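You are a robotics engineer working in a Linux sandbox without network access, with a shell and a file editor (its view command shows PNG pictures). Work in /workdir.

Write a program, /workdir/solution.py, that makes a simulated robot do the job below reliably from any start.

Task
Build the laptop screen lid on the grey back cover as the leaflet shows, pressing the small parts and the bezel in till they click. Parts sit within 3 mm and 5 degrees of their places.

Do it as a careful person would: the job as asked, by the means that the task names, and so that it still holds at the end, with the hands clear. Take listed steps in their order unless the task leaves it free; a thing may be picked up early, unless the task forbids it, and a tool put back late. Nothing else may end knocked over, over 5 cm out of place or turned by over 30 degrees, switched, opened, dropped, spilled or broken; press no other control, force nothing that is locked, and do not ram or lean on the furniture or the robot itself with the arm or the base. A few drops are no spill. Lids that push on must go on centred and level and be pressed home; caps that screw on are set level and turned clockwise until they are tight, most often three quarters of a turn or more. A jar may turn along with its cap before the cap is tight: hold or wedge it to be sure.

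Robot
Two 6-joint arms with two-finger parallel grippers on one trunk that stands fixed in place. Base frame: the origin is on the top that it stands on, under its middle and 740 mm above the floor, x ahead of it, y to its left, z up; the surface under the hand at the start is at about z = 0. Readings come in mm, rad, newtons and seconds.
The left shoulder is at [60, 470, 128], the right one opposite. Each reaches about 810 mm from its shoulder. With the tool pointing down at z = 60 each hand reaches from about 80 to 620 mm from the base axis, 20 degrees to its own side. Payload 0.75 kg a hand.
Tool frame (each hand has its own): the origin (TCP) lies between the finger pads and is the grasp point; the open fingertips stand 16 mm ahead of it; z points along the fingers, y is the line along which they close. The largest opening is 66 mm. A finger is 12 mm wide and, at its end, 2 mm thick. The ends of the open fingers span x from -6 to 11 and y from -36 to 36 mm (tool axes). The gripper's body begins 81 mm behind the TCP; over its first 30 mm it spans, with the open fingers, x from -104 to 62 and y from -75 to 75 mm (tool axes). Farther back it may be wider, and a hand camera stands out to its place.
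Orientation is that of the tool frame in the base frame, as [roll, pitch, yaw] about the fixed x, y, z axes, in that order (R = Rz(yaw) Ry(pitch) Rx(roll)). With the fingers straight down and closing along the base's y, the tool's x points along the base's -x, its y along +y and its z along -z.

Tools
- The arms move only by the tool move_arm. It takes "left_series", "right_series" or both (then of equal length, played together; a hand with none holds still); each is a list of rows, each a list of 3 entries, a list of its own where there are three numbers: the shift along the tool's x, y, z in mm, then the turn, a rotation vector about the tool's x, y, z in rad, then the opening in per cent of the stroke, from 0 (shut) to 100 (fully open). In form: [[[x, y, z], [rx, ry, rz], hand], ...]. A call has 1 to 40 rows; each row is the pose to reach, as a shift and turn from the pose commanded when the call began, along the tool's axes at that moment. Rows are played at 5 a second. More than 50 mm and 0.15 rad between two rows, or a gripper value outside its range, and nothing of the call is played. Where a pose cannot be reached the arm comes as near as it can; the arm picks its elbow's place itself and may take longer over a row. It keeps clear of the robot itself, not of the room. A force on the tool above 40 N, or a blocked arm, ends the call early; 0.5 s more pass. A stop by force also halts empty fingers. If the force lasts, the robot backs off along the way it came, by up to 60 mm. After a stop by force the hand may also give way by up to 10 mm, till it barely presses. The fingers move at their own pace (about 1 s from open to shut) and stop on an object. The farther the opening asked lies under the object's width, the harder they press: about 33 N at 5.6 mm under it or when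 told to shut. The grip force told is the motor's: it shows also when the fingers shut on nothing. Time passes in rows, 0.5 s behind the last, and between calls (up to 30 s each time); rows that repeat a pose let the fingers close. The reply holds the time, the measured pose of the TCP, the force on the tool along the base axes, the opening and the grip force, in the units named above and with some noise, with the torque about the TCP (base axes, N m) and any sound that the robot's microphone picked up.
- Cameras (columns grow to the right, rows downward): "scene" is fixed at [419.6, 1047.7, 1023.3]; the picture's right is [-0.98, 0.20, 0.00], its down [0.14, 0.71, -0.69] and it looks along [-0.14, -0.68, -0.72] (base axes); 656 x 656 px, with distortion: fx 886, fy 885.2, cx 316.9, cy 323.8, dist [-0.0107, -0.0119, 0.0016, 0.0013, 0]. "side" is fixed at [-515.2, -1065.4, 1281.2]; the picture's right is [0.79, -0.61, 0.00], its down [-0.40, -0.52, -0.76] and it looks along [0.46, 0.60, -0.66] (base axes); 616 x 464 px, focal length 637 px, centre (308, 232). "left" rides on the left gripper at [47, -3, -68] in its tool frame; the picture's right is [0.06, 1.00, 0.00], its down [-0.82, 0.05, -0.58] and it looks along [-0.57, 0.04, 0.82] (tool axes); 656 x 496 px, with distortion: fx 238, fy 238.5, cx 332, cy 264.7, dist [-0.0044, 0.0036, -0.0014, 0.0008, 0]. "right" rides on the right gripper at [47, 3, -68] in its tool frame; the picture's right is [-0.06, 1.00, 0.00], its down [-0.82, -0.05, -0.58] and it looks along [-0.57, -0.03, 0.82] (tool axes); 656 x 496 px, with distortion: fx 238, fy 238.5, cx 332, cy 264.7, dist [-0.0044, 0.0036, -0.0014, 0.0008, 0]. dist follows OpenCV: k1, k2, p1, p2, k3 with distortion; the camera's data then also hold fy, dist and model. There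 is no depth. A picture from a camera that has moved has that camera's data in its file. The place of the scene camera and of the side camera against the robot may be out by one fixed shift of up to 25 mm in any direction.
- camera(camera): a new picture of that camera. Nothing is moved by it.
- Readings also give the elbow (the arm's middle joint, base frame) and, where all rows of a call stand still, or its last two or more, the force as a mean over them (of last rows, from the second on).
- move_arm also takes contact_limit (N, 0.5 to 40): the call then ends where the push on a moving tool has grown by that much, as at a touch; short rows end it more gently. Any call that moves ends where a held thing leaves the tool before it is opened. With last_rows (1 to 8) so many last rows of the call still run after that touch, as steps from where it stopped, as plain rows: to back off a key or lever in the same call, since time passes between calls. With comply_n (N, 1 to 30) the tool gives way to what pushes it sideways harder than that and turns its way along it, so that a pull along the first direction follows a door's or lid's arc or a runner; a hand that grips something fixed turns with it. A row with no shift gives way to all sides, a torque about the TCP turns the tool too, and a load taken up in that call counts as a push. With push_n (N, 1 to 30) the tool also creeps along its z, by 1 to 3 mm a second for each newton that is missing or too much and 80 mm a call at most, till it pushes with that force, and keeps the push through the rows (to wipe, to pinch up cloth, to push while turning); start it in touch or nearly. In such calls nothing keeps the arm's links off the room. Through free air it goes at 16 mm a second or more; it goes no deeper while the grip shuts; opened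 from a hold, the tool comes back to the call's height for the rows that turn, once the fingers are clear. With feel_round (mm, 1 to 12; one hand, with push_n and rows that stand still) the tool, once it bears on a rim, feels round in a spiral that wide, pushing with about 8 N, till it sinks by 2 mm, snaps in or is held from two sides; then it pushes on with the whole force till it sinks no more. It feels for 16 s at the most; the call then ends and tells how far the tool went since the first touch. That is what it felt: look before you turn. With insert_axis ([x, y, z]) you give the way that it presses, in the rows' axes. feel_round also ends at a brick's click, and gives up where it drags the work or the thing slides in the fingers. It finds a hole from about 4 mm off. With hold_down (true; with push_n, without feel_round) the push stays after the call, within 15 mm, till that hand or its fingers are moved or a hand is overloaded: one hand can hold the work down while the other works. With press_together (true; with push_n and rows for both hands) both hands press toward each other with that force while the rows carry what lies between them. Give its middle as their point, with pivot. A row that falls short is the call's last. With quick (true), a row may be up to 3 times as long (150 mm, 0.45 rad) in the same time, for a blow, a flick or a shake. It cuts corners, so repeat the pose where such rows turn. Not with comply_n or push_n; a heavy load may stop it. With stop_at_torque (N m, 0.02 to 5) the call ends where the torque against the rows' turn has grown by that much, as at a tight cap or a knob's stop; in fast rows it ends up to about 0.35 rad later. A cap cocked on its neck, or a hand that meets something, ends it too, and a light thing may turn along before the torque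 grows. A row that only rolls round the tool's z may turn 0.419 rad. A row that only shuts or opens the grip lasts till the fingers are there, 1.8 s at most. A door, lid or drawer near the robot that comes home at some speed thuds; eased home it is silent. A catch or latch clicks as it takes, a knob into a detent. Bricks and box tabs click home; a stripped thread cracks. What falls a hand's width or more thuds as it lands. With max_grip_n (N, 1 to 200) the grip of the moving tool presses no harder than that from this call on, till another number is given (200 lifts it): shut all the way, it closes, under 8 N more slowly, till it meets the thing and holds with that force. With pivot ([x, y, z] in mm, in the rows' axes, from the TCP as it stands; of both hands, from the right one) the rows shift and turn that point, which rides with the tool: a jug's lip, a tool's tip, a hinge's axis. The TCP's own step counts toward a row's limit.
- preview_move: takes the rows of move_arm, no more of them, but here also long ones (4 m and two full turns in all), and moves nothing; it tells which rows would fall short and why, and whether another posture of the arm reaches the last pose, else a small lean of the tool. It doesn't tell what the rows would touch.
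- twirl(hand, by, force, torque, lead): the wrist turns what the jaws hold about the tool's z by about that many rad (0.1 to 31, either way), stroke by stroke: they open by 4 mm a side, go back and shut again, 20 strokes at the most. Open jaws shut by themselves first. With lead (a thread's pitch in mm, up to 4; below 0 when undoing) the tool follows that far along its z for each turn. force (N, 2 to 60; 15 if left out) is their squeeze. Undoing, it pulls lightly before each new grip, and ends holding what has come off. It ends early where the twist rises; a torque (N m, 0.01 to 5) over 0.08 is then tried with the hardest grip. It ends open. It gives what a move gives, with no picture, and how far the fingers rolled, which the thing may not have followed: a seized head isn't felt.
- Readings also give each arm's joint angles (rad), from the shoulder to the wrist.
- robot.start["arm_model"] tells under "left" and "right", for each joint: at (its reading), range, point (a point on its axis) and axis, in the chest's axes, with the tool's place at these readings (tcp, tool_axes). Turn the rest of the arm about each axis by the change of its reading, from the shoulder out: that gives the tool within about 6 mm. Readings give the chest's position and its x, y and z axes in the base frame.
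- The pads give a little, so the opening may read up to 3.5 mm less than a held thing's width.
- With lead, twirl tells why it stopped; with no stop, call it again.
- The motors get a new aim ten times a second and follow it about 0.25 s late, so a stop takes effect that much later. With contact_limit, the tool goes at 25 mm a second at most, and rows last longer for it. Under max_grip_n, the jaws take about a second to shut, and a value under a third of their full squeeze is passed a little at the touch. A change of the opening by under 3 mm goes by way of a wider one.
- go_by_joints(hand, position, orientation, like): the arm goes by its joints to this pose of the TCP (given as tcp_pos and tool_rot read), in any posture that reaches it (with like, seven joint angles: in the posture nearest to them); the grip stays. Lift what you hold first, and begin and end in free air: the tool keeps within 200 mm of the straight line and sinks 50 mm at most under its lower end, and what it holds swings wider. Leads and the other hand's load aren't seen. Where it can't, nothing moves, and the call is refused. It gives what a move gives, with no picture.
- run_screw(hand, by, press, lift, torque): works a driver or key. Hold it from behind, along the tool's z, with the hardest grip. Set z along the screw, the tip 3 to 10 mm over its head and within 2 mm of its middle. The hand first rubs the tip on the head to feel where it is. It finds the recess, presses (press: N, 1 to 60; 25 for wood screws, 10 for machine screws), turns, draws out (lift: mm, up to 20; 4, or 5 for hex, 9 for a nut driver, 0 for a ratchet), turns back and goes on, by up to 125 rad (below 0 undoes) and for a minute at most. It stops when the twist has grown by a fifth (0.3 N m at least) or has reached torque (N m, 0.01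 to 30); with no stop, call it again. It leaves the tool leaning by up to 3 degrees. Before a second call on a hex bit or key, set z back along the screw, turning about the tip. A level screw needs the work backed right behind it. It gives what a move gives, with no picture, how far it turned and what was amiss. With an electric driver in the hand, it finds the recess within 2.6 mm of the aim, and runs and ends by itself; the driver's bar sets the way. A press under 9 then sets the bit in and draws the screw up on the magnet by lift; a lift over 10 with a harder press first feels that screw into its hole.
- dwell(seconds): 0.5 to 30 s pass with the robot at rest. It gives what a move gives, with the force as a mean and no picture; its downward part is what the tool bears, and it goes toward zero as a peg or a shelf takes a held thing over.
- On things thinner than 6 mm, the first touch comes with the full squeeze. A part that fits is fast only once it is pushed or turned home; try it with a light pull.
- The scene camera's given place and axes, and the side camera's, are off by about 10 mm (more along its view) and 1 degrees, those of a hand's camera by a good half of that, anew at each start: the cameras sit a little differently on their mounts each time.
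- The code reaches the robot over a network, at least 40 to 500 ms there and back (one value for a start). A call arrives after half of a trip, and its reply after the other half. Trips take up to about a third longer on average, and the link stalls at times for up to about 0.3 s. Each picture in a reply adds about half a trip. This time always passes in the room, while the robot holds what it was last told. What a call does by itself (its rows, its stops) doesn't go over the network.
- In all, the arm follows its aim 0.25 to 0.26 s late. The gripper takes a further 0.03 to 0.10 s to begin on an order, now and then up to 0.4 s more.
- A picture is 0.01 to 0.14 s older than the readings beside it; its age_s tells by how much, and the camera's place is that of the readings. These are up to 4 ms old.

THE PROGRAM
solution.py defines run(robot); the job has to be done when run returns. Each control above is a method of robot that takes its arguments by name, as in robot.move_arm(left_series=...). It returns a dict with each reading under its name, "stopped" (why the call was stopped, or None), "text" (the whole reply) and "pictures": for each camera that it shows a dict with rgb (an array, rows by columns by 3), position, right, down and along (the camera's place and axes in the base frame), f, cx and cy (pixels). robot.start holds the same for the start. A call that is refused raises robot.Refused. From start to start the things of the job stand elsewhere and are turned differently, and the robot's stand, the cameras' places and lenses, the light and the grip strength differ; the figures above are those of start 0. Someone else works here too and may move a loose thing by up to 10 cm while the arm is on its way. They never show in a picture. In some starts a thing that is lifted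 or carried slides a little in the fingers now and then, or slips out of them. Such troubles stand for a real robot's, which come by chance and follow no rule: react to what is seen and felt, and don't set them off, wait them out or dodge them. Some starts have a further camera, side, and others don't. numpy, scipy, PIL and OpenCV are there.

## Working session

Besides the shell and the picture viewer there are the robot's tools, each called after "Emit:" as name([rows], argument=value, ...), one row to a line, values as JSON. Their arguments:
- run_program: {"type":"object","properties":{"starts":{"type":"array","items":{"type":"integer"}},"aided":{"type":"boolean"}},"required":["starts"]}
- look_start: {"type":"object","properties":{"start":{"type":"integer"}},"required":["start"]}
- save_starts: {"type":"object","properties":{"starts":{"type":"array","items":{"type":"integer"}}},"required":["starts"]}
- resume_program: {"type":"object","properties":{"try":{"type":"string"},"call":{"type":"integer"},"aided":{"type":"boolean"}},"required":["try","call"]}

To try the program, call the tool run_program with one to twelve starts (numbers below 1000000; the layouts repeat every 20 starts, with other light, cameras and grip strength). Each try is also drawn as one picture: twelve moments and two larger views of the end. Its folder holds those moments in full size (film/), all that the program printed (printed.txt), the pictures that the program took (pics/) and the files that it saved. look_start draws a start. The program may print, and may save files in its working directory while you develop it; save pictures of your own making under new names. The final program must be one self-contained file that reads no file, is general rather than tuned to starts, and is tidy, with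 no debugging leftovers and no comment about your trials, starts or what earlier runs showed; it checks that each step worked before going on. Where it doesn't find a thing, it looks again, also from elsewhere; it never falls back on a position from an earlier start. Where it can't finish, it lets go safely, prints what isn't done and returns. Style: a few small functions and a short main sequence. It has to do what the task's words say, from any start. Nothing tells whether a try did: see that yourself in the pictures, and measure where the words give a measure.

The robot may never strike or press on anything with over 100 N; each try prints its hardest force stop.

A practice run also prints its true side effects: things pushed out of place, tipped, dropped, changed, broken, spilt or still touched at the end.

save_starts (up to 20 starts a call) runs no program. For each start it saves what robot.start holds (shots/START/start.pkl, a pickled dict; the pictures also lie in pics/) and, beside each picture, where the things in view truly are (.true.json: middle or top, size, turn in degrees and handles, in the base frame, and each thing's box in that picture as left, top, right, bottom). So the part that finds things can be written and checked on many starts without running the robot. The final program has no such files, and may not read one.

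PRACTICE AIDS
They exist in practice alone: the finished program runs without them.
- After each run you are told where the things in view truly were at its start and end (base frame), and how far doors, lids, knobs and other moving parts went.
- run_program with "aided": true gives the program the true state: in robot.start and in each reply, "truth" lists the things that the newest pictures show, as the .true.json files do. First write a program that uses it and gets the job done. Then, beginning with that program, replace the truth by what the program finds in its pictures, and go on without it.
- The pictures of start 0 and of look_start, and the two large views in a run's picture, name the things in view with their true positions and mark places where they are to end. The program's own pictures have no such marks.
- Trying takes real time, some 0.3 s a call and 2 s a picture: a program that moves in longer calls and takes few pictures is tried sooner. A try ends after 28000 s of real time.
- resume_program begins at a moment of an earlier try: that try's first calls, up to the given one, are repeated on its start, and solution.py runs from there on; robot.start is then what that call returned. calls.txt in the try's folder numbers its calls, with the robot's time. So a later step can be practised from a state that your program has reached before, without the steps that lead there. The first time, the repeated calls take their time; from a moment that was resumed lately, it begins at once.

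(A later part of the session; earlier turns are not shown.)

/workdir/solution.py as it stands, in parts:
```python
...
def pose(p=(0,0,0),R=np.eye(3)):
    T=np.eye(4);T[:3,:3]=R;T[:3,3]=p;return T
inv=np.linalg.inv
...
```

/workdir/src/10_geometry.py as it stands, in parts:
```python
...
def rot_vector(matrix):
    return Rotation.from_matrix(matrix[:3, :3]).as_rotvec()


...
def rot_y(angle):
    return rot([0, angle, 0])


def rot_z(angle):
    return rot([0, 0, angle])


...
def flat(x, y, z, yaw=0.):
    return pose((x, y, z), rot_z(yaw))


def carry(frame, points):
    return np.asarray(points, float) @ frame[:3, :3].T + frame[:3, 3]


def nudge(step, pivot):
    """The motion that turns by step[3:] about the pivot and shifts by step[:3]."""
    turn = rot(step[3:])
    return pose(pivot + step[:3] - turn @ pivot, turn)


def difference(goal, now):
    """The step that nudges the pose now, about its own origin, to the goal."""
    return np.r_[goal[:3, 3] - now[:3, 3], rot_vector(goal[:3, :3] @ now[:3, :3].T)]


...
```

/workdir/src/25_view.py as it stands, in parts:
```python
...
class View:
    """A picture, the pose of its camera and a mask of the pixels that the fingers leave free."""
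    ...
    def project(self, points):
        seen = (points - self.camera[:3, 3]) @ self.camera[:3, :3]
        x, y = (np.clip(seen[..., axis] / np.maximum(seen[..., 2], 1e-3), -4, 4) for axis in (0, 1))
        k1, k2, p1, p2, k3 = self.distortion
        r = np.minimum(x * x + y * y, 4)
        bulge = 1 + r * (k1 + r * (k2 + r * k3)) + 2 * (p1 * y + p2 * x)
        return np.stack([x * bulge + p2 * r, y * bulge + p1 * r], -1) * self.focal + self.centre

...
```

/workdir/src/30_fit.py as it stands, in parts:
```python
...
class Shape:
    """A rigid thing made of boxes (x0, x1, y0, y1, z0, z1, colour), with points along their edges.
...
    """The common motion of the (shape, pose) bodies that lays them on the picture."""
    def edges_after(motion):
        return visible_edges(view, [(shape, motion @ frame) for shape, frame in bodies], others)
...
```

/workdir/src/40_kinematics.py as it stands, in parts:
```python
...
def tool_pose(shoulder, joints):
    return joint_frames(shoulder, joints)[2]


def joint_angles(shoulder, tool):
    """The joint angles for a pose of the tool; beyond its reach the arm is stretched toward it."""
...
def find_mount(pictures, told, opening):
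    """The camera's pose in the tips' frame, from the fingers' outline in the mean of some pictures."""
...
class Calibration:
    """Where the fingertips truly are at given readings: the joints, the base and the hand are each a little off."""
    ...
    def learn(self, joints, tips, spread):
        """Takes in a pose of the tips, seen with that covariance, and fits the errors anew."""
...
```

```bash
cd /workdir && cat > src/45_arm.py <<'EOF'
# ---------------------------------------------------------------- driving the soft arms

WIDEST = 66.
STIFFNESS = np.array([78, 135, 190, 70, 54, 30]) * 1e3  # N mm a rad
JOINT_CHOICES = [np.array(choice) for choice in itertools.product((False, True), repeat=6) if any(choice)]


class Trouble(Exception):
    """A step did not work as it should."""


class Arm:
    """One arm. Poses are those of its fingertips, as the calibration and the last look tell them."""

    def __init__(self, robot, side):
        self.robot, self.side = robot, side
        self.shoulder = np.add(robot.start['chest position'], robot.start['arm_model'][side]['point'][1]).round()
        self.calibration = Calibration(self.shoulder)
        self.local = np.zeros(6)  # what the last look found beyond the calibration
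        self.bias = np.zeros(6)  # what the joints' aims need beyond their known sag
        self.opening, self.clicks = WIDEST, 0
        self.read(robot.start)
        self.commanded = self.tool
        picture = robot.start['pictures'][side]
        axes = Rotation.from_matrix(np.array([picture['right'], picture['down'], picture['along']]).T).as_matrix()
        self.mount = inv(self.tool @ TIPS) @ pose(picture['position'], axes)

    def read(self, reply):
        turn = Rotation.from_euler('xyz', reply[self.side + '_tool_rot']).as_matrix()
        self.tool = pose(reply[self.side + '_tcp_pos'], turn)
        self.joints = joint_angles(self.shoulder, self.tool)
        self.width, self.reply = reply[self.side + '_width'], reply
        self.clicks += reply['text'].count('click')

    def tips(self, joints=None):
        model = self.calibration.tips(self.joints if joints is None else joints)
        return nudge(self.local, model[:3, 3]) @ model

    def joints_for(self, tips):
        return self.calibration.joints(nudge(-self.local, tips[:3, 3]) @ tips)

    def reaches(self, tips, margin=0.):
        joints = self.joints_for(tips)
        return bool(np.all((joints > LOWEST + margin) & (joints < HIGHEST - margin)))

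    def correct(self, tips):
        """Takes this as the true pose of the tips, till they travel elsewhere."""
        self.local = difference(tips, self.calibration.tips(self.joints))

    def snapshot(self):
        return self.robot.camera(camera=self.side)['pictures'][self.side]

    def view(self, picture=None, joints=None):
        view = View(picture or self.snapshot(), self.tips(joints) @ self.mount)
        tool = view.camera @ inv(TIPS @ self.mount)
        for piece, s in itertools.product(FINGER_PIECES, BOTH):
            corners = view.project(carry(tool, np.add(piece, [0, self.width / 2, 0]) * [1, s, 1]))
            cv2.fillConvexPoly(view.free, cv2.convexHull(corners.round().astype('i4')), 0)
        view.free = cv2.erode(view.free, np.ones((5, 5), 'u1'))
        return view

    def aim(self, joints, heading=0.):
        """The command that leaves the joints at these angles when they come there with that heading."""
        forearm = np.sin(joints[1] + joints[2])
        lever = np.sin(joints[1] + ELBOW_OFFSET) + forearm / 2
        sag = np.array([0, 17 * lever, 11 * forearm, 0, 0, 0])
        friction = np.array([5, 5 + 6 * max(lever, 0), 7, 3.5, 3.5, 5])
        return joints + self.bias + (friction * heading - sag) / 1e3

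    def play(self, aims, **options):
        """Sends the joints' aims as rows, with more rows between those that lie too far apart."""
        poses = [self.commanded]
        for aim in aims:
            last, step = poses[-1], difference(tool_pose(self.shoulder, aim), poses[-1])
            count = int(max(norm(step[:3]) / 48, norm(step[3:]) / .145)) + 1
            poses += [nudge(step * (k + 1) / count, last[:3, 3]) @ last for k in range(count)]
        for first in range(1, len(poses), 40):
            batch = poses[first:first + 40]
            steps = [inv(self.commanded) @ goal for goal in batch]
            rows = [[s[:3, 3].tolist(), rot_vector(s).tolist(), 100 * self.opening / WIDEST] for s in steps]
            self.read(self.robot.move_arm(**{self.side + '_series': rows}, **options))
            self.commanded = batch[-1]
            if self.reply['stopped'] or 'out of reach' in self.reply['text']:
                self.commanded = self.tool
                raise Trouble(f'the {self.side} arm was stopped: {self.reply["stopped"] or "out of reach"}')

    def resync(self):
        """Makes the commanded pose a known one. The hand has to be in free air."""
        goal = tool_pose(self.shoulder, self.aim(self.joints))
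        self.read(self.robot.go_by_joints(
            hand=self.side, position=goal[:3, 3].tolist(), like=list(self.reply[self.side + '_joint angles']),
            orientation=Rotation.from_matrix(goal[:3, :3]).as_euler('xyz').tolist()))
        self.commanded, self.bias = goal, np.zeros(6)

    def follow(self, path, pace=1.):
        """Moves through a list of joint angles, starting and stopping softly."""
        path = np.array([self.joints] + list(path))
        tools = [tool_pose(self.shoulder, joints) for joints in path]
        steps = [difference(b, a) for a, b in zip(tools, tools[1:])]
        marks = np.cumsum([0] + [max(norm(s[:3]) / 45, norm(s[3:]) / .14, 1e-6) / pace for s in steps])
        count = int(marks[-1]) + 4
        speeds = np.minimum(np.minimum(np.arange(count) + 1, np.arange(count)[::-1] * .8 + .4) / 2.4, 1)
        stops = np.cumsum(speeds) / speeds.sum() * marks[-1]
        rows = np.array([np.interp(np.r_[0, stops], marks, joint) for joint in path.T]).T
        aims, heading = [], np.zeros(6)
        for before, joints in zip(rows, rows[1:]):
            heading = np.clip(heading + (joints - before) / .002, -1, 1)
            aims.append(self.aim(joints, heading))
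        self.play(aims + [aims[-1], self.aim(path[-1])])

    def line(self, start, goal):
        """Joint angles along the straight way between two poses of the tips."""
        step = difference(goal, start)
        count = int(norm(step[:3]) / 15) + 1
        return [self.joints_for(nudge(step * (k + 1) / count, start[:3, 3]) @ start) for k in range(count)]

    def glide(self, goal, pace=.5):
        self.follow(self.line(self.tips(), goal), pace)

    def settle(self, goal, tolerance, at=np.eye(4), tries=10):
        """Nudges the arm till the frame at, which rides on the tips, is within the tolerances of the goal.

        Each joint that is moved stops a little off, so as few and as short levers are moved as will do.
        """
        for _ in range(tries):
            now = self.tips() @ at
            miss = difference(goal, now) / tolerance
            if abs(miss).max() < 1:
                return True
            effects = self.calibration.effects(self.joints, now[:3, 3]) / np.array(tolerance)[:, None]
            options = []
            for choice in JOINT_CHOICES:
                step = np.zeros(6)
                step[choice] = np.linalg.lstsq(effects[:, choice], miss, rcond=None)[0]
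                options.append((norm(miss - effects @ step) ** 2 + norm(effects[:, choice] * .001) ** 2, tuple(step)))
            step = np.array(min(options)[1])
            wanted = self.joints + step
            self.play([self.aim(wanted, np.sign(step))] * 2 + [self.aim(wanted)])
            self.bias += np.clip(.25 * (wanted - self.joints), -.004, .004)
        return abs(difference(goal, self.tips() @ at) / tolerance).max() < 1

    def raised(self, tips, height):
        """The pose from which the tips come down on that one when only the shoulder sinks."""
        joints = self.joints_for(tips)
        return self.tips(joints - np.eye(6)[1] * height / norm(tips[:2, 3] - self.shoulder[:2]))

    def press(self, depth, force):
        """Lets the shoulder sink by depth and then bears down with about that force."""
        tips = self.tips()[:3, 3]
        effects = self.calibration.effects(self.joints, tips)
        shoulder = np.eye(6)[1]
        sunk = [self.aim(self.joints + shoulder * share * depth / -effects[2, 1], shoulder) for share in (.3, .7, 1)]
        self.play(sunk + [sunk[-1] - share * force * effects[2] / STIFFNESS for share in (.2, .5, 1, 1)])

    def relax(self):
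        self.play([self.aim(self.joints)] * 2)

    def grip(self, opening):
        self.opening = float(np.clip(opening, 0, WIDEST))
        still = [[[0, 0, 0], [0, 0, 0], 100 * self.opening / WIDEST]] * 2
        self.read(self.robot.move_arm(**{self.side + '_series': still}))
        if self.reply['stopped']:
            self.commanded = self.tool
EOF
cat > dev/debug.py <<'EOF'
# ================================================================ development only
import pickle, time, traceback, os, sys, builtins
np.set_printoptions(suppress=True, precision=1, linewidth=200)
DBG = type('D', (), dict(out=None, calls=0, t=0., pic=0, truth={}, n=0, t0=time.time(), log=[]))
def say(*a):
    if DBG.out is None: DBG.out = open('out.txt', 'w')
    builtins.print(f'[{DBG.calls} {DBG.t:.0f}s]', *a, file=DBG.out, flush=True)
def print(*a):
    builtins.print(*a); say('PRINT', *a)
def show(d): return np.array2string(np.r_[d[:3], np.degrees(d[3:])], precision=1)
def showp(T): return show(np.r_[T[:3, 3], Rotation.from_matrix(T[:3, :3]).as_euler('xyz')])
class Logged:
    def __init__(s, r):
        s.r = r; s.start = r.start; s.Refused = r.Refused; s.note(r.start)
    def note(s, o):
        if o.get('truth'):
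            for n in {t['name'] for t in o['truth']}:
                new = [t for t in o['truth'] if t['name'] == n]
                DBG.truth[n] = new + [t for t in DBG.truth.get(n, []) if all(norm(np.subtract(t['centre'], u['centre'])) > 3 for u in new)]
            DBG.last = o['truth']
    def __getattr__(s, name):
        def call(**kw):
            o = getattr(s.r, name)(**kw); DBG.calls += 1; DBG.t = o.get('t', DBG.t); s.note(o)
            if name == 'camera': DBG.pic = DBG.calls; o['pictures'][kw['camera']]['n'] = DBG.calls
            extra = [l for l in o['text'].split('\n') if l and not l.startswith(('t:', 'left_', 'right_', 'chest '))]
            if extra and name != 'camera': say('  TEXT', ' | '.join(extra)[:400])
            return o
        return call
_view_init = View.__init__
def _vi(self, picture, camera): _view_init(self, picture, camera); self.n = picture.get('n', 0)
View.__init__ = _vi
def keep(label, view, bodies, **more):
    names = {id(s): k for k, s in SHAPES.items()}
    with open('fits.pkl', 'ab') as f:
        pickle.dump(dict(label=label, n=view.n, camera=view.camera.copy(), free=cv2.imencode('.png', view.free)[1], bodies=[(names.get(id(s)), T) for s, T in bodies], **more), f)
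EOF
cat > dev/build.sh <<'EOF'
#!/bin/bash
# usage: build.sh [extra dev files]; joins src/*.py and the extras into solution.py
cd /workdir; python3 - "$@" <<'PY'
import sys,glob
parts=[open(f).read().strip('\n') for f in sorted(glob.glob('src/*.py'))+sys.argv[1:]]
s='\n\n\n'.join(parts)+'\n';compile(s,'solution.py','exec');open('solution.py','w').write(s);print(s.count('\n'),'lines')
PY
EOF
chmod +x dev/build.sh
cat > dev/exp1.py <<'EOF'
TRUE = {'aerial': 'copper aerial', 'microphone': 'pink microphone', 'webcam': 'green webcam board', 'catch': 'gold lid catch', 'clip': 'white wire clip', 'cap': 'hinge cap', 'bumper': 'red bumper',
        'left hinge': 'left lid hinge', 'right hinge': 'right lid hinge', 'panel': 'new display panel', 'bezel': 'new black bezel', 'cover': 'grey back cover'}
def tpose(kind, t):
    T = flat(*t['centre'][:2], 0, rad(t['yaw'] + 90))
    if 'hinge' in kind: T = T @ pose((-35, -4 if 'left' in kind else 4, 0))
    if kind in ('panel', 'bezel'): T[2, 3] = t['centre'][2] - t['size'][2] / 2
    return T
def travel(A, goal, h=110, pace=1):
    A.local[:] = 0; a = A.tips(); a2 = a.copy(); a2[2, 3] = max(h, a[2, 3]); b = goal.copy(); b[2, 3] = max(h, b[2, 3])
    qa, qb = np.clip(A.joints_for(a2), LOWEST, HIGHEST), np.clip(A.joints_for(b), LOWEST, HIGHEST); mid = []
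    for k in np.linspace(0, 1, 12)[1:]:
        T = A.tips(qa + k * (qb - qa)); T[2, 3] = max(T[2, 3], a2[2, 3] + k * (b[2, 3] - a2[2, 3])); mid.append(A.joints_for(T))
    A.follow(A.line(a, a2) + mid + A.line(b, goal), pace)
class X:
    def __init__(s, robot):
        s.arms = {k: Arm(robot, k) for k in SIDES}
        for A in s.arms.values(): A.resync()
        s.cover = tpose('cover', DBG.truth['grey back cover'][0]); s.static = [(SHAPES['cover'], s.cover), (SHAPES['nest'], s.cover)]; s.placed = []
        s.ground = [(Shape([(-140, 140, -200, 200, -1, 0, MAT)], 100), s.cover)]
        for A in s.arms.values(): s.park(A)
        rng = np.random.default_rng(0)
        for A in s.arms.values():
            sg = SIDES[A.side]; shots = []
            for x, y, z, yaw, lean in ((-20, 60, 170, 0, 15), (-30, 110, 130, -80, 0), (0, 80, 110, 70, 10), (-70, 20, 90, 0, -10), (40, 100, 90, -160, 10)):
                T = s.cover @ pose((x, sg * y, z), rot_z(rad(sg * yaw)) @ rot_y(rad(lean)))
                if A.reaches(T): travel(A, T); shots.append((A.snapshot(), A.joints))
            A.mount = find_mount([p for p, q in shots], TIPS @ A.mount, WIDEST); say(A.side, 'mount', showp(A.mount))
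            for i, (p, q) in enumerate(shots):
                v = A.view(p, q); tips = A.tips(q); slack = np.array([10, 10, 5, .04, .04, .05]) / (1 + i)
                r = max((fit_bodies(v, s.static, tips[:3, 3], slack, s.ground, (20, 10, 5, 3), rng.normal(0, 1, 6) * slack * (k > 0)) for k in range(20 if i == 0 else 4)), key=lambda r: r.score)
                A.calibration.learn(q, inv(r.motion) @ tips, r.spread); say('cal', round(r.score, 2), show(difference(inv(r.motion) @ tips, tips)), A.calibration.errors * np.r_[[1e3] * 6, [1] * 6, [1e3] * 3])
            s.park(A)
    def park(s, A):
        travel(A, flat(290, SIDES[A.side] * 470, 200))
    def fix(s, A, v, held=()):
        tips = A.tips(); r = fit_bodies(v, s.static, tips[:3, 3], [2, 2, 1, .008, .008, .008], s.ground + s.placed + list(held))
        A.correct(inv(r.motion) @ tips); v.camera = A.tips() @ A.mount
        if r.score > .5: T = A.tips(); A.calibration.learn(A.joints, T, r.spread); A.correct(T)
        say('fix', round(r.score, 2), show(difference(A.tips(), tips)), 'local', show(A.local)); keep('fix', v, s.static)
    def measure(s, v, kind, T, slack, pivot=None):
        r = fit_bodies(v, [(SHAPES[kind], T)], T[:3, 3] if pivot is None else pivot, slack, s.static + s.placed, (16, 8, 4, 3) if slack[0] > 2 else (8, 4, 3))
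        say('measure', kind, round(r.score, 2), show(difference(r.motion @ T, T)), showp(inv(s.cover) @ r.motion @ T)); keep(kind, v, [(SHAPES[kind], r.motion @ T)]); return r.motion @ T
    def truth(s, kind):
        say('TRUTH', [(np.subtract(t['centre'], s.cover[:3, 3]), t['yaw'], t['tilt'], t['foot_top_z']) for t in DBG.last if t['name'] in (TRUE[kind], TRUE['cover'])])
    def plan(s, T, goals, grasps):
        best = []
        for A in s.arms.values():
            for goal in goals:
                for G, w, c in grasps:
                    for lean in (0, 10, -10, 20, -20):
                        H = G @ pose((0, 0, 4 * abs(np.sin(rad(lean)))), rot_y(rad(lean)))
                        if all(A.reaches(pose((0, 0, z)) @ U @ H, .03) for U in (T, goal) for z in (0, 40)): best.append((c + abs(lean) / 10, len(best), A, goal, H, w))
        return min(best)[2:] if best else None
    def pick(s, A, kind, T, H, w, big=False):
        for B in s.arms.values():
            if B is not A and abs(B.tips()[1, 3]) < 450: s.park(B)
        A.opening = min(66, w + 24)
        travel(A, pose((0, 0, 35)) @ T @ H, 70)
        T = s.measure(A.view(), kind, T, [4, 4, 4, .05, .05, .03] if big else [4, 4, .3, .003, .003, .05])
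        A.opening = min(66, w + 12); A.glide(pose((0, 0, 2)) @ T @ H, .3); A.settle(T @ H, [1, 1, .6, .015, .015, .015])
        T = s.measure(A.view(), kind, T, [2, 2, 2, .02, .02, .02] if big else [2, 2, .3, .003, .003, .03], A.tips()[:3, 3])
        A.settle(T @ H, [.8, .8, .6, .015, .015, .015]); say('at grasp', show(difference(T @ H, A.tips())), 'bias', A.bias * 1e3)
        A.grip(0); say('width', A.width, A.reply[A.side + '_grasp_force']); grip = inv(A.tips()) @ T; grip[1, 3] -= (grip @ H)[1, 3]
        A.glide(pose((0, 0, 35)) @ A.tips(), .2)
        v = A.view(); s.truth(kind); say('width', A.width, 'force', A.reply[A.side + '_force'])
        return inv(A.tips()) @ s.measure(v, kind, A.tips() @ grip, [3, 3, 2, .1, .1, .05] if big else [1, 1, .3, .03, .03, .03], A.tips()[:3, 3])
    def put(s, A, kind, goal, grip, w, hover, forces=(4, 10, 16, 24)):
        travel(A, pose((0, 0, 25)) @ goal @ inv(grip), 70, .6)
        for k in range(5):
            v = A.view(); s.fix(A, v, [(SHAPES[kind], A.tips() @ grip)])
            grip = inv(A.tips()) @ s.measure(v, kind, A.tips() @ grip, [1, 1, .2, .02, .02, .03], A.tips()[:3, 3])
            over = A.raised(goal @ inv(grip), hover) @ grip; e = difference(over, A.tips() @ grip); say('miss', show(e))
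            if abs(e[:2]).max() < .6 and abs(e[2]) < 1.3: break
            if k == 0: A.glide(pose((0, 0, 2)) @ over @ inv(grip), .3)
            a = .004 if kind in ('panel', 'bezel') else .015
            A.settle(over, [.4, .4, 1, max(a, .008), max(a, .008), a], grip)
        for f in forces:
            A.press(max(0, (A.tips() @ grip)[2, 3] - goal[2, 3]) if f == forces[0] else 0, f); say('press', f, show(difference(A.tips() @ grip, goal)), A.reply[A.side + '_force'], A.width)
        A.relax(); say('relaxed', show(difference(A.tips() @ grip, goal)), A.reply[A.side + '_force'])
        v = A.view(); s.fix(A, v, [(SHAPES[kind], goal)]); s.measure(v, kind, goal, [1, 1, 1, .03, .03, .03]); s.truth(kind)
        A.grip(w + 7); A.glide(pose((0, 0, 30)) @ A.tips(), .3)
        v = A.view(); s.fix(A, v, [(SHAPES[kind], goal)]); T = s.measure(v, kind, goal, [1, 1, 1, .03, .03, .03]); s.truth(kind); s.placed.append((SHAPES[kind], T))
    def do(s, kind, goal, hover=4):
        if 'hinge' in kind: goals = [goal]; grasps = [(flat(-20.5, 0, 2.5, a), 26, c) for a, c in ((np.pi, 0), (0, .5))]
        elif kind == 'panel': goals = [goal]; grasps = [(flat(3, y, 7, a), 2, 0) for a in (0, np.pi) for y in (85.3, -85.3)]
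        elif kind == 'bezel': goals = [goal]; grasps = [(flat(-86, 0, 5.5, a), 33, 0) for a in (np.pi / 2, -np.pi / 2)]
        else:
            l, w, h, _ = SMALL_PARTS[kind]; goals = [goal, goal @ flat(0, 0, 0, np.pi)]; grasps = [(flat(0, 0, h - 3.4, k * np.pi / 2), w if k % 2 else l, 0 if k % 2 else 1.5) for k in range(4)]
        for t in DBG.truth[TRUE[kind]][:2]:
            T = tpose(kind, t)
            if kind not in ('panel', 'bezel') and t['foot_top_z'][0] > 2: continue
            p = s.plan(T, goals, grasps)
            if p:
                A, goal, H, w = p; say('=====', kind, A.side, showp(H), showp(goal @ H)); DBG.truth[TRUE[kind]].remove(t); old = list(DBG.truth[TRUE[kind]])
                try:
                    grip = s.pick(A, kind, T, H, w, kind in ('panel', 'bezel')); s.put(A, kind, goal, grip, w, hover, (3, 6) if kind == 'panel' else (4, 10, 16, 24))
                except Trouble as e: say('TROUBLE', e); A.grip(30); A.glide(pose((0, 0, 40)) @ A.tips())
                DBG.truth[TRUE[kind]] = old
                return
        say('===== no plan', kind)
def run(robot):
    try:
        s = X(Logged(robot))
        for k, y in (('left hinge', 112.2), ('right hinge', -112.2)): s.do(k, s.cover @ pose((-88.6, y, FLOOR)), 8)
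        for k in SMALL_PARTS:
            if k == 'cap':
                s.do('panel', s.cover @ pose((3, 0, FLOOR + 1.2)), 9); s.do('bezel', s.cover @ pose((0, 0, 8.3)), 9)
            for seat in SMALL_PARTS[k][3]: s.do(k, s.cover @ pose(seat), 4 if seat[2] == FLOOR else 9)
    except Exception: say(traceback.format_exc())
    say('real', time.time() - DBG.t0, 'cpu', time.process_time())
EOF
dev/build.sh dev/debug.py dev/exp1.py
```

```text
777 lines
```

Emit:
run_program(starts=[8,2], aided=true)

```text
start 8: the program ran to its end; ended at 890 s after 569 calls; force stops 10, the hardest at 48 N; side effects: none; picture: runs/010_start8/film.png
truly, at the start (base frame, mm): new display panel middle [403.0, 396.0, 20.0], turned -85.0 degrees; left lid hinge middle [518.0, 100.0, 5.0], turned -180.0 degrees; hinge cap middle [428.0, 211.0, 4.0], turned -112.0 degrees; copper aerial middle [176.0, 267.0, 3.0], turned 13.0 degrees; white wire clip middle [147.0, 35.0, 3.0], turned -123.0 degrees; right lid hinge middle [518.0, -100.0, 5.0], turned 0.0 degrees; hinge cap middle [345.0, -335.0, 4.0], turned -149.0 degrees; copper aerial middle [119.0, -175.0, 3.0], turned 160.0 degrees; white wire clip middle [341.0, -246.0, 3.0], turned -93.0 degrees; green webcam board middle [212.0, 47.0, 3.0], turned 95.0 degrees; pink microphone middle [396.0, -256.0, 3.0], turned 174.0 degrees; gold lid catch middle [424.0, -201.0, 3.0], turned 154.0 degrees; new black bezel middle [377.0, -382.0, 14.0], turned -2.0 degrees; red bumper middle [276.0, 211.0, 4.0], turned -148.0 degrees; red bumper middle [305.0, -187.0, 4.0], turned 164.0 degrees; grey back cover middle [363.0, 0.0, 11.0], turned -90.0 degrees
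truly, at the end (base frame, mm): new display panel middle [410.0, 404.0, 20.0], turned -85.0 degrees; left lid hinge middle [309.0, 116.0, 14.0], turned -90.0 degrees; hinge cap middle [251.0, 110.0, 19.0], turned -84.0 degrees; copper aerial middle [454.0, 85.0, 12.0], turned -90.0 degrees; white wire clip middle [274.0, 56.0, 12.0], turned -90.0 degrees; right lid hinge middle [308.0, -115.0, 15.0], turned -90.0 degrees; hinge cap middle [252.0, -111.0, 18.0], turned -88.0 degrees; copper aerial middle [454.0, -84.0, 14.0], turned -88.0 degrees; white wire clip middle [274.0, -54.0, 14.0], turned -88.0 degrees; green webcam board middle [454.0, 0.0, 14.0], turned -92.0 degrees; pink microphone middle [396.0, -256.0, 3.0], turned 174.0 degrees; new black bezel middle [365.0, 11.0, 17.0], turned -88.0 degrees; red bumper middle [455.0, 124.0, 22.0], turned -90.0 degrees; red bumper middle [454.0, -122.0, 24.0], turned -92.0 degrees; grey back cover middle [363.0, 1.0, 11.0], turned -90.0 degrees; screen lid leaflet middle [654.0, 62.0, 133.0], turned -90.0 degrees

start 2: the program ran to its end; ended at 374 s after 196 calls; force stops 4, the hardest at 43 N; side effects: none; picture: runs/010_start2/film.png
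truly, at the start (base frame, mm): new display panel middle [264.0, 301.0, 23.0], turned 108.0 degrees; left lid hinge middle [517.0, 90.0, 5.0], turned 180.0 degrees; hinge cap middle [197.0, -195.0, 4.0], turned 159.0 degrees; copper aerial middle [373.0, 145.0, 3.0], turned -170.0 degrees; white wire clip middle [146.0, 67.0, 3.0], turned -79.0 degrees; right lid hinge middle [518.0, -150.0, 5.0], turned 0.0 degrees; hinge cap middle [398.0, -287.0, 4.0], turned 15.0 degrees; copper aerial middle [327.0, -278.0, 3.0], turned 7.0 degrees; white wire clip middle [116.0, -206.0, 3.0], turned 63.0 degrees; green webcam board middle [83.0, -13.0, 3.0], turned 32.0 degrees; pink microphone middle [61.0, -120.0, 3.0], turned -20.0 degrees; gold lid catch middle [233.0, -242.0, 3.0], turned 40.0 degrees; new black bezel middle [376.0, -417.0, 17.0], turned 1.0 degrees; red bumper middle [222.0, -95.0, 4.0], turned 87.0 degrees; red bumper middle [393.0, -445.0, 4.0], turned -54.0 degrees; grey back cover middle [363.0, -50.0, 11.0], turned -90.0 degrees
truly, at the end (base frame, mm): new display panel middle [264.0, 301.0, 23.0], turned 108.0 degrees; left lid hinge middle [310.0, 61.0, 17.0], turned -91.0 degrees; hinge cap middle [197.0, -195.0, 4.0], turned 159.0 degrees; copper aerial middle [454.0, 35.0, 12.0], turned -89.0 degrees; white wire clip middle [146.0, 67.0, 3.0], turned -79.0 degrees; right lid hinge middle [309.0, -166.0, 15.0], turned -89.0 degrees; hinge cap middle [398.0, -287.0, 4.0], turned 15.0 degrees; copper aerial middle [454.0, -135.0, 14.0], turned -86.0 degrees; white wire clip middle [116.0, -206.0, 3.0], turned 63.0 degrees; green webcam board middle [441.0, -64.0, 12.0], turned -86.0 degrees; pink microphone middle [61.0, -120.0, 3.0],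 turned -20.0 degrees; gold lid catch middle [233.0, -242.0, 3.0], turned 40.0 degrees; new black bezel middle [376.0, -417.0, 17.0], turned 1.0 degrees; red bumper middle [222.0, -95.0, 4.0], turned 87.0 degrees; red bumper middle [393.0, -445.0, 4.0], turned -54.0 degrees; grey back cover middle [363.0, -50.0, 11.0], turned -90.0 degrees
```

```bash
cd /workdir && ls src dev runs && wc -l src/*.py dev/*.py
```

```text
dev:
a1.py
ba.py
ba2.py
ba3.py
ba5c.pkl
base0.py
base1.py
build.sh
cal5.pkl
cal5.py
cov.pkl
debug.py
edge0.py
exp1.py
hinge.pkl
kin.py
lib.py
m_bezel.py
m_finger.py
m_hinge.py
m_panel.py
mont.py
survey.py
t.py
vis0.py

runs:
002_start1
003_start3
004_start5
005_start5
006_start5
007_start28
007_start5
008_start5
009_start5
010_start2
010_start8

src:
00_head.py
10_geometry.py
25_view.py
30_fit.py
35_things.py
40_kinematics.py
45_arm.py
   12 src/00_head.py
   65 src/10_geometry.py
   45 src/25_view.py
  141 src/30_fit.py
   87 src/35_things.py
  103 src/40_kinematics.py
  163 src/45_arm.py
   16 dev/a1.py
   38 dev/ba.py
   47 dev/ba2.py
   31 dev/ba3.py
   24 dev/base0.py
   57 dev/base1.py
   18 dev/cal5.py
   35 dev/debug.py
   54 dev/edge0.py
  110 dev/exp1.py
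   20 dev/kin.py
   33 dev/lib.py
   21 dev/m_bezel.py
   51 dev/m_finger.py
   29 dev/m_hinge.py
   17 dev/m_panel.py
   15 dev/mont.py
    9 dev/survey.py
   12 dev/t.py
   35 dev/vis0.py
 1288 total
```

```bash
cd /workdir && cat src/00_head.py src/10_geometry.py src/25_view.py src/30_fit.py
```

```text
"""Builds the laptop screen lid on the grey back cover, in the order of the leaflet.

Everything is measured with the hand cameras, by laying box models of the things on the edges in the
pictures. Lengths are in mm, angles in rad and poses are 4 x 4 matrices. Each thing has its own frame
with z = 0 at its underside, turned as it lies in the finished lid: x away from the robot, y to the left.
"""
import collections
import itertools

import cv2
import numpy as np
from scipy.spatial.transform import Rotation
# ---------------------------------------------------------------- geometry

inv = np.linalg.inv
norm = np.linalg.norm
rad = np.radians
UP = np.array([0., 0., 1.])


def rot(vector):
    return cv2.Rodrigues(np.array(vector, float))[0]


def rot_vector(matrix):
    return Rotation.from_matrix(matrix[:3, :3]).as_rotvec()


def rot_x(angle):
    return rot([angle, 0, 0])


def rot_y(angle):
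    return rot([0, angle, 0])


def rot_z(angle):
    return rot([0, 0, angle])


def pose(place=(0, 0, 0), turn=None):
    result = np.eye(4)
    result[:3, 3] = place
    if turn is not None:
        result[:3, :3] = turn
    return result


def flat(x, y, z, yaw=0.):
    return pose((x, y, z), rot_z(yaw))


def carry(frame, points):
    return np.asarray(points, float) @ frame[:3, :3].T + frame[:3, 3]


def nudge(step, pivot):
    """The motion that turns by step[3:] about the pivot and shifts by step[:3]."""
    turn = rot(step[3:])
    return pose(pivot + step[:3] - turn @ pivot, turn)


def difference(goal, now):
    """The step that nudges the pose now, about its own origin, to the goal."""
    return np.r_[goal[:3, 3] - now[:3, 3], rot_vector(goal[:3, :3] @ now[:3, :3].T)]


def yaw_of(frame):
    return np.arctan2(frame[1, 0] - frame[0, 1], frame[0, 0] + frame[1, 1])


def tilt_of(frame):
    return np.arccos(np.clip(frame[2, 2], -1, 1))


def wrap(angle, period=2 * np.pi):
    return (angle + period / 2) % period - period / 2
# ---------------------------------------------------------------- pictures

class View:
    """A picture, the pose of its camera and a mask of the pixels that the fingers leave free."""

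    def __init__(self, picture, camera):
        self.rgb, self.camera = picture['rgb'], camera
        self.focal = np.array([picture['f'], picture.get('fy', picture['f'])], float)
        self.centre = np.array([picture['cx'], picture['cy']], float)
        self.distortion = np.array(picture.get('dist', np.zeros(5)), float)
        self.smooth = cv2.GaussianBlur(self.rgb.astype('f4'), (0, 0), .7)
        self.grain = 1.2 * np.median(norm(self.smooth[::5, 2::4] - self.smooth[::5, :-2:4], axis=2))
        self.free = np.zeros(self.rgb.shape[:2], 'u1')
        self.free[3:-3, 3:-3] = 1

    def project(self, points):
        seen = (points - self.camera[:3, 3]) @ self.camera[:3, :3]
        x, y = (np.clip(seen[..., axis] / np.maximum(seen[..., 2], 1e-3), -4, 4) for axis in (0, 1))
        k1, k2, p1, p2, k3 = self.distortion
        r = np.minimum(x * x + y * y, 4)
        bulge = 1 + r * (k1 + r * (k2 + r * k3)) + 2 * (p1 * y + p2 * x)
        return np.stack([x * bulge + p2 * r, y * bulge + p1 * r], -1) * self.focal + self.centre

    def rays(self, pixels):
        if not len(pixels):
            return np.zeros((0, 3))
        plain = cv2.undistortPoints(((pixels - self.centre) / self.focal)[:, None], np.eye(3), self.distortion)
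        return np.c_[plain[:, 0], np.ones(len(plain))] @ self.camera[:3, :3].T

    def shows(self, points):
        pixels = np.clip(self.project(points).round().astype(int), 0, np.array(self.free.shape[::-1]) - 1)
        return self.free[pixels[..., 1], pixels[..., 0]] > 0

    def edge_normals(self, points, along):
        """Where edge points show, the direction across the edge there and the pixels to the next point."""
        pixels = self.project(points)
        tangents = self.project(points + along) - pixels
        lengths = norm(tangents, axis=1) + 1e-9
        return pixels, np.c_[tangents[:, 1], -tangents[:, 0]] / lengths[:, None], lengths

    def edge_slopes(self, points, normals):
        """How many pixels each point moves across its edge for a mm along the three axes."""
        seen = (points - self.camera[:3, 3]) @ self.camera[:3, :3]
        slopes = np.c_[normals, -(normals * seen[:, :2]).sum(1) / seen[:, 2]] * (self.focal[0] / seen[:, 2:])
        return slopes @ self.camera[:3, :3].T
# ---------------------------------------------------------------- fitting box models to pictures

class Shape:
    """A rigid thing made of boxes (x0, x1, y0, y1, z0, z1, colour), with points along their edges.

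    The boxes in rounded stand for round parts: they hide things but have no edges. The rings
    (x, y, z, radius) are round holes in top faces.
    """

    def __init__(self, boxes, spacing=1., rounded=(), rings=()):
        every = list(boxes) + list(rounded)
        self.low = np.array([[min(b[0:2]), min(b[2:4]), min(b[4:6])] for b in every], 'f4')
        self.high = np.array([[max(b[0:2]), max(b[2:4]), max(b[4:6])] for b in every], 'f4')
        self.colours = np.array([b[6] for b in every], float)
        self.size = (self.high.max(0) - self.low.min(0)).astype(float)
        edges = []
        for low, high in zip(self.low[:len(boxes)], self.high):
            for side in itertools.product((-1, 0, 1), repeat=3):
                if side.count(0) == 1:
                    along = np.array(side) == 0
                    count = int(((high - low) @ along - 1) / spacing)
                    middle = (low + high + (high - low) * side) / 2
                    edges.append([(middle + (k - (count - 1) / 2) * spacing * along, along * spacing, side)
                                  for k in range(count)])
        for (*centre, radius), quarter in itertools.product(rings, range(4)):
            turns = [rot_z(np.pi / 2 * (quarter + k / 3)) for k in range(3)]
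            edges.append([(centre + turn[:, 0] * radius, turn[:, 1] * radius / 2, UP) for turn in turns])
        self.points, self.along, self.sides = np.array(sum(edges, []), float).transpose(1, 0, 2)
        self.edge_numbers = np.repeat(np.arange(len(edges)), [len(edge) for edge in edges])

    def cast(self, eye, rays):
        """For rays in the shape's frame: the distance to the first box, its index and its face's axis."""
        scale = 1 / np.where(abs(rays) < 1e-9, 1e-9, rays).astype('f4')
        enter, leave = [], []
        for axis in range(3):
            a = np.outer(scale[:, axis], self.low[:, axis] - np.float32(eye[axis]))
            b = np.outer(scale[:, axis], self.high[:, axis] - np.float32(eye[axis]))
            enter.append(np.minimum(a, b))
            leave.append(np.maximum(a, b))
        near = np.maximum.reduce(enter)
        near[(near > np.minimum.reduce(leave)) | (near < 0)] = np.inf
        every, box = np.arange(len(rays)), near.argmin(1)
        return near[every, box], box, np.argmax([e[every, box] for e in enter], 0)


def trace(bodies, eye, rays):
    """What each ray meets among the (shape, pose) bodies: distance, colour (-1: nothing), face axis."""
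    distance, colour, face = np.full(len(rays), np.inf), np.full((len(rays), 3), -1.), np.full(len(rays), 2)
    for shape, frame in bodies:
        far, box, axis = shape.cast(carry(inv(frame), eye), rays @ frame[:3, :3])
        nearer = far < distance
        distance[nearer], colour[nearer], face[nearer] = far[nearer], shape.colours[box[nearer]], axis[nearer]
    return distance, colour, face


Edges = collections.namedtuple('Edges', 'points along colour_steps weights numbers')


def visible_edges(view, bodies, others=()):
    """The edge points of the bodies that should show in the view, among the other bodies."""
    eye = view.camera[:3, 3]
    parts = []
    for index, (shape, frame) in enumerate(bodies):
        facing = ((carry(inv(frame), eye) - shape.points) * shape.sides > 0).any(1)
        parts.append((carry(frame, shape.points[facing]), shape.along[facing] @ frame[:3, :3].T,
                      shape.edge_numbers[facing] * len(bodies) + index, abs(shape.sides[facing]).sum(1) == 1))
    points, along, numbers, ring = map(np.concatenate, zip(*parts))
    scene = list(bodies) + list(others)
    keep = view.shows(points)
    keep[keep] = trace(scene, eye, points[keep] - eye)[0] > .997
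    points, along, numbers, ring = points[keep], along[keep], numbers[keep], ring[keep]
    pixels, normals, lengths = view.edge_normals(points, along)
    _, before, face_before = trace(scene, eye, view.rays(pixels - 1.2 * normals))
    _, after, face_after = trace(scene, eye, view.rays(pixels + 1.2 * normals))
    unlike = (before != after).any(1) | ring
    step = after * np.where(face_after == 2, 1, .7)[:, None] - before * np.where(face_before == 2, 1, .7)[:, None]
    step[~unlike | (before[:, 0] < 0) | (after[:, 0] < 0) | (norm(step, axis=1) < 40)] = 0
    weights = np.minimum(lengths / 3, 1) * np.where(unlike, 1, .4)
    keep = unlike | (face_before != face_after)
    return Edges(points[keep], along[keep], step[keep], weights[keep], numbers[keep])


def edge_candidates(view, pixels, normals, steps, reach):
    """The strongest edges across each point, within reach pixels: their offsets and strengths (0 to 1)."""
    offsets = np.arange(-reach - 1.5, reach + 1.6, .5)
    where = (pixels[:, None] + offsets[None, :, None] * normals[:, None]).astype('f4')
    profile = cv2.remap(view.smooth, where, None, cv2.INTER_LINEAR)
    free = cv2.remap(view.free, where, None, cv2.INTER_NEAREST)
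    change = profile[:, 4:] - profile[:, :-4]
    size = norm(change, axis=2)
    agrees = np.einsum('nsc,nc->ns', change, steps) >= .2 * size * norm(steps, axis=1)[:, None]
    a, b, c = size[:, :-2], size[:, 1:-1], size[:, 2:]
    contrast = np.maximum(b - view.grain, 0) / (profile[:, 3:-3].mean(2) + 25)
    strength = contrast ** 2 / (contrast ** 2 + .01) * ((b > a) & (b >= c) & agrees[:, 1:-1]) * free[:, 3:-3]
    exact = offsets[3:-3] + np.clip(.25 * (a - c) / np.minimum(a - 2 * b + c, -1e-6), -.5, .5)
    best = np.argsort(-strength, 1)[:, :5]
    return np.take_along_axis(exact, best, 1), np.take_along_axis(strength, best, 1)


Fit = collections.namedtuple('Fit', 'motion score support spread')


def fit_edges(view, edges_after, pivot, slack, reaches, start=None):
    """The motion that lays a model's edges, as edges_after(motion) gives them, on the picture's.

    slack holds the likely size of the motion (3 shifts, 3 turns about the pivot). The score is the
    share of edge points that were found, the support their number, the spread the motion's covariance.
    """
    step = np.zeros(6) if start is None else np.array(start, float)
    prior = np.diag(1 / np.square(slack))
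    for reach in reaches:
        motion = nudge(step, pivot)
        edges = edges_after(motion)
        if len(edges.points) < 6:
            return Fit(motion, 0., 0., inv(prior))
        pixels, normals, _ = view.edge_normals(edges.points, edges.along)
        offsets, strengths = edge_candidates(view, pixels, normals, edges.colour_steps, reach)
        at_rest = carry(inv(motion), edges.points)
        for blur in np.geomspace(reach / 2, max(reach / 7, .55), 8):
            points = carry(nudge(step, pivot), at_rest)
            misses = offsets - ((view.project(points) - pixels) * normals).sum(1)[:, None]
            likely = strengths * np.exp(-.5 * (misses / blur) ** 2)
            total = likely.sum(1) + 1e-12
            trust = edges.weights * total / (total + .1)
            # The points of one edge share its error, so a long edge counts for little more than a short one.
            trust /= (1 + np.bincount(edges.numbers, trust)[edges.numbers] / (10 * blur ** 2)) * (blur ** 2 + .5)
            slopes = view.edge_slopes(points, normals)
            jacobian = np.c_[slopes, np.cross(points - pivot - step[:3], slopes)]
            information = jacobian.T @ (jacobian * trust[:, None]) + prior
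            pull = jacobian.T @ (trust * (likely * misses).sum(1) / total) - prior @ step
            change = np.linalg.solve(information, pull)
            step = np.r_[step[:3] + change[:3], rot_vector(rot(change[3:]) @ rot(step[3:]))]
    support = edges.weights @ (strengths * np.exp(-.5 * (misses / .8) ** 2)).max(1)
    return Fit(nudge(step, pivot), support / edges.weights.sum(), support, inv(information))


def fit_bodies(view, bodies, pivot, slack, others=(), reaches=(12, 6, 3), start=None):
    """The common motion of the (shape, pose) bodies that lays them on the picture."""
    def edges_after(motion):
        return visible_edges(view, [(shape, motion @ frame) for shape, frame in bodies], others)
    return fit_edges(view, edges_after, pivot, slack, reaches, start)
```

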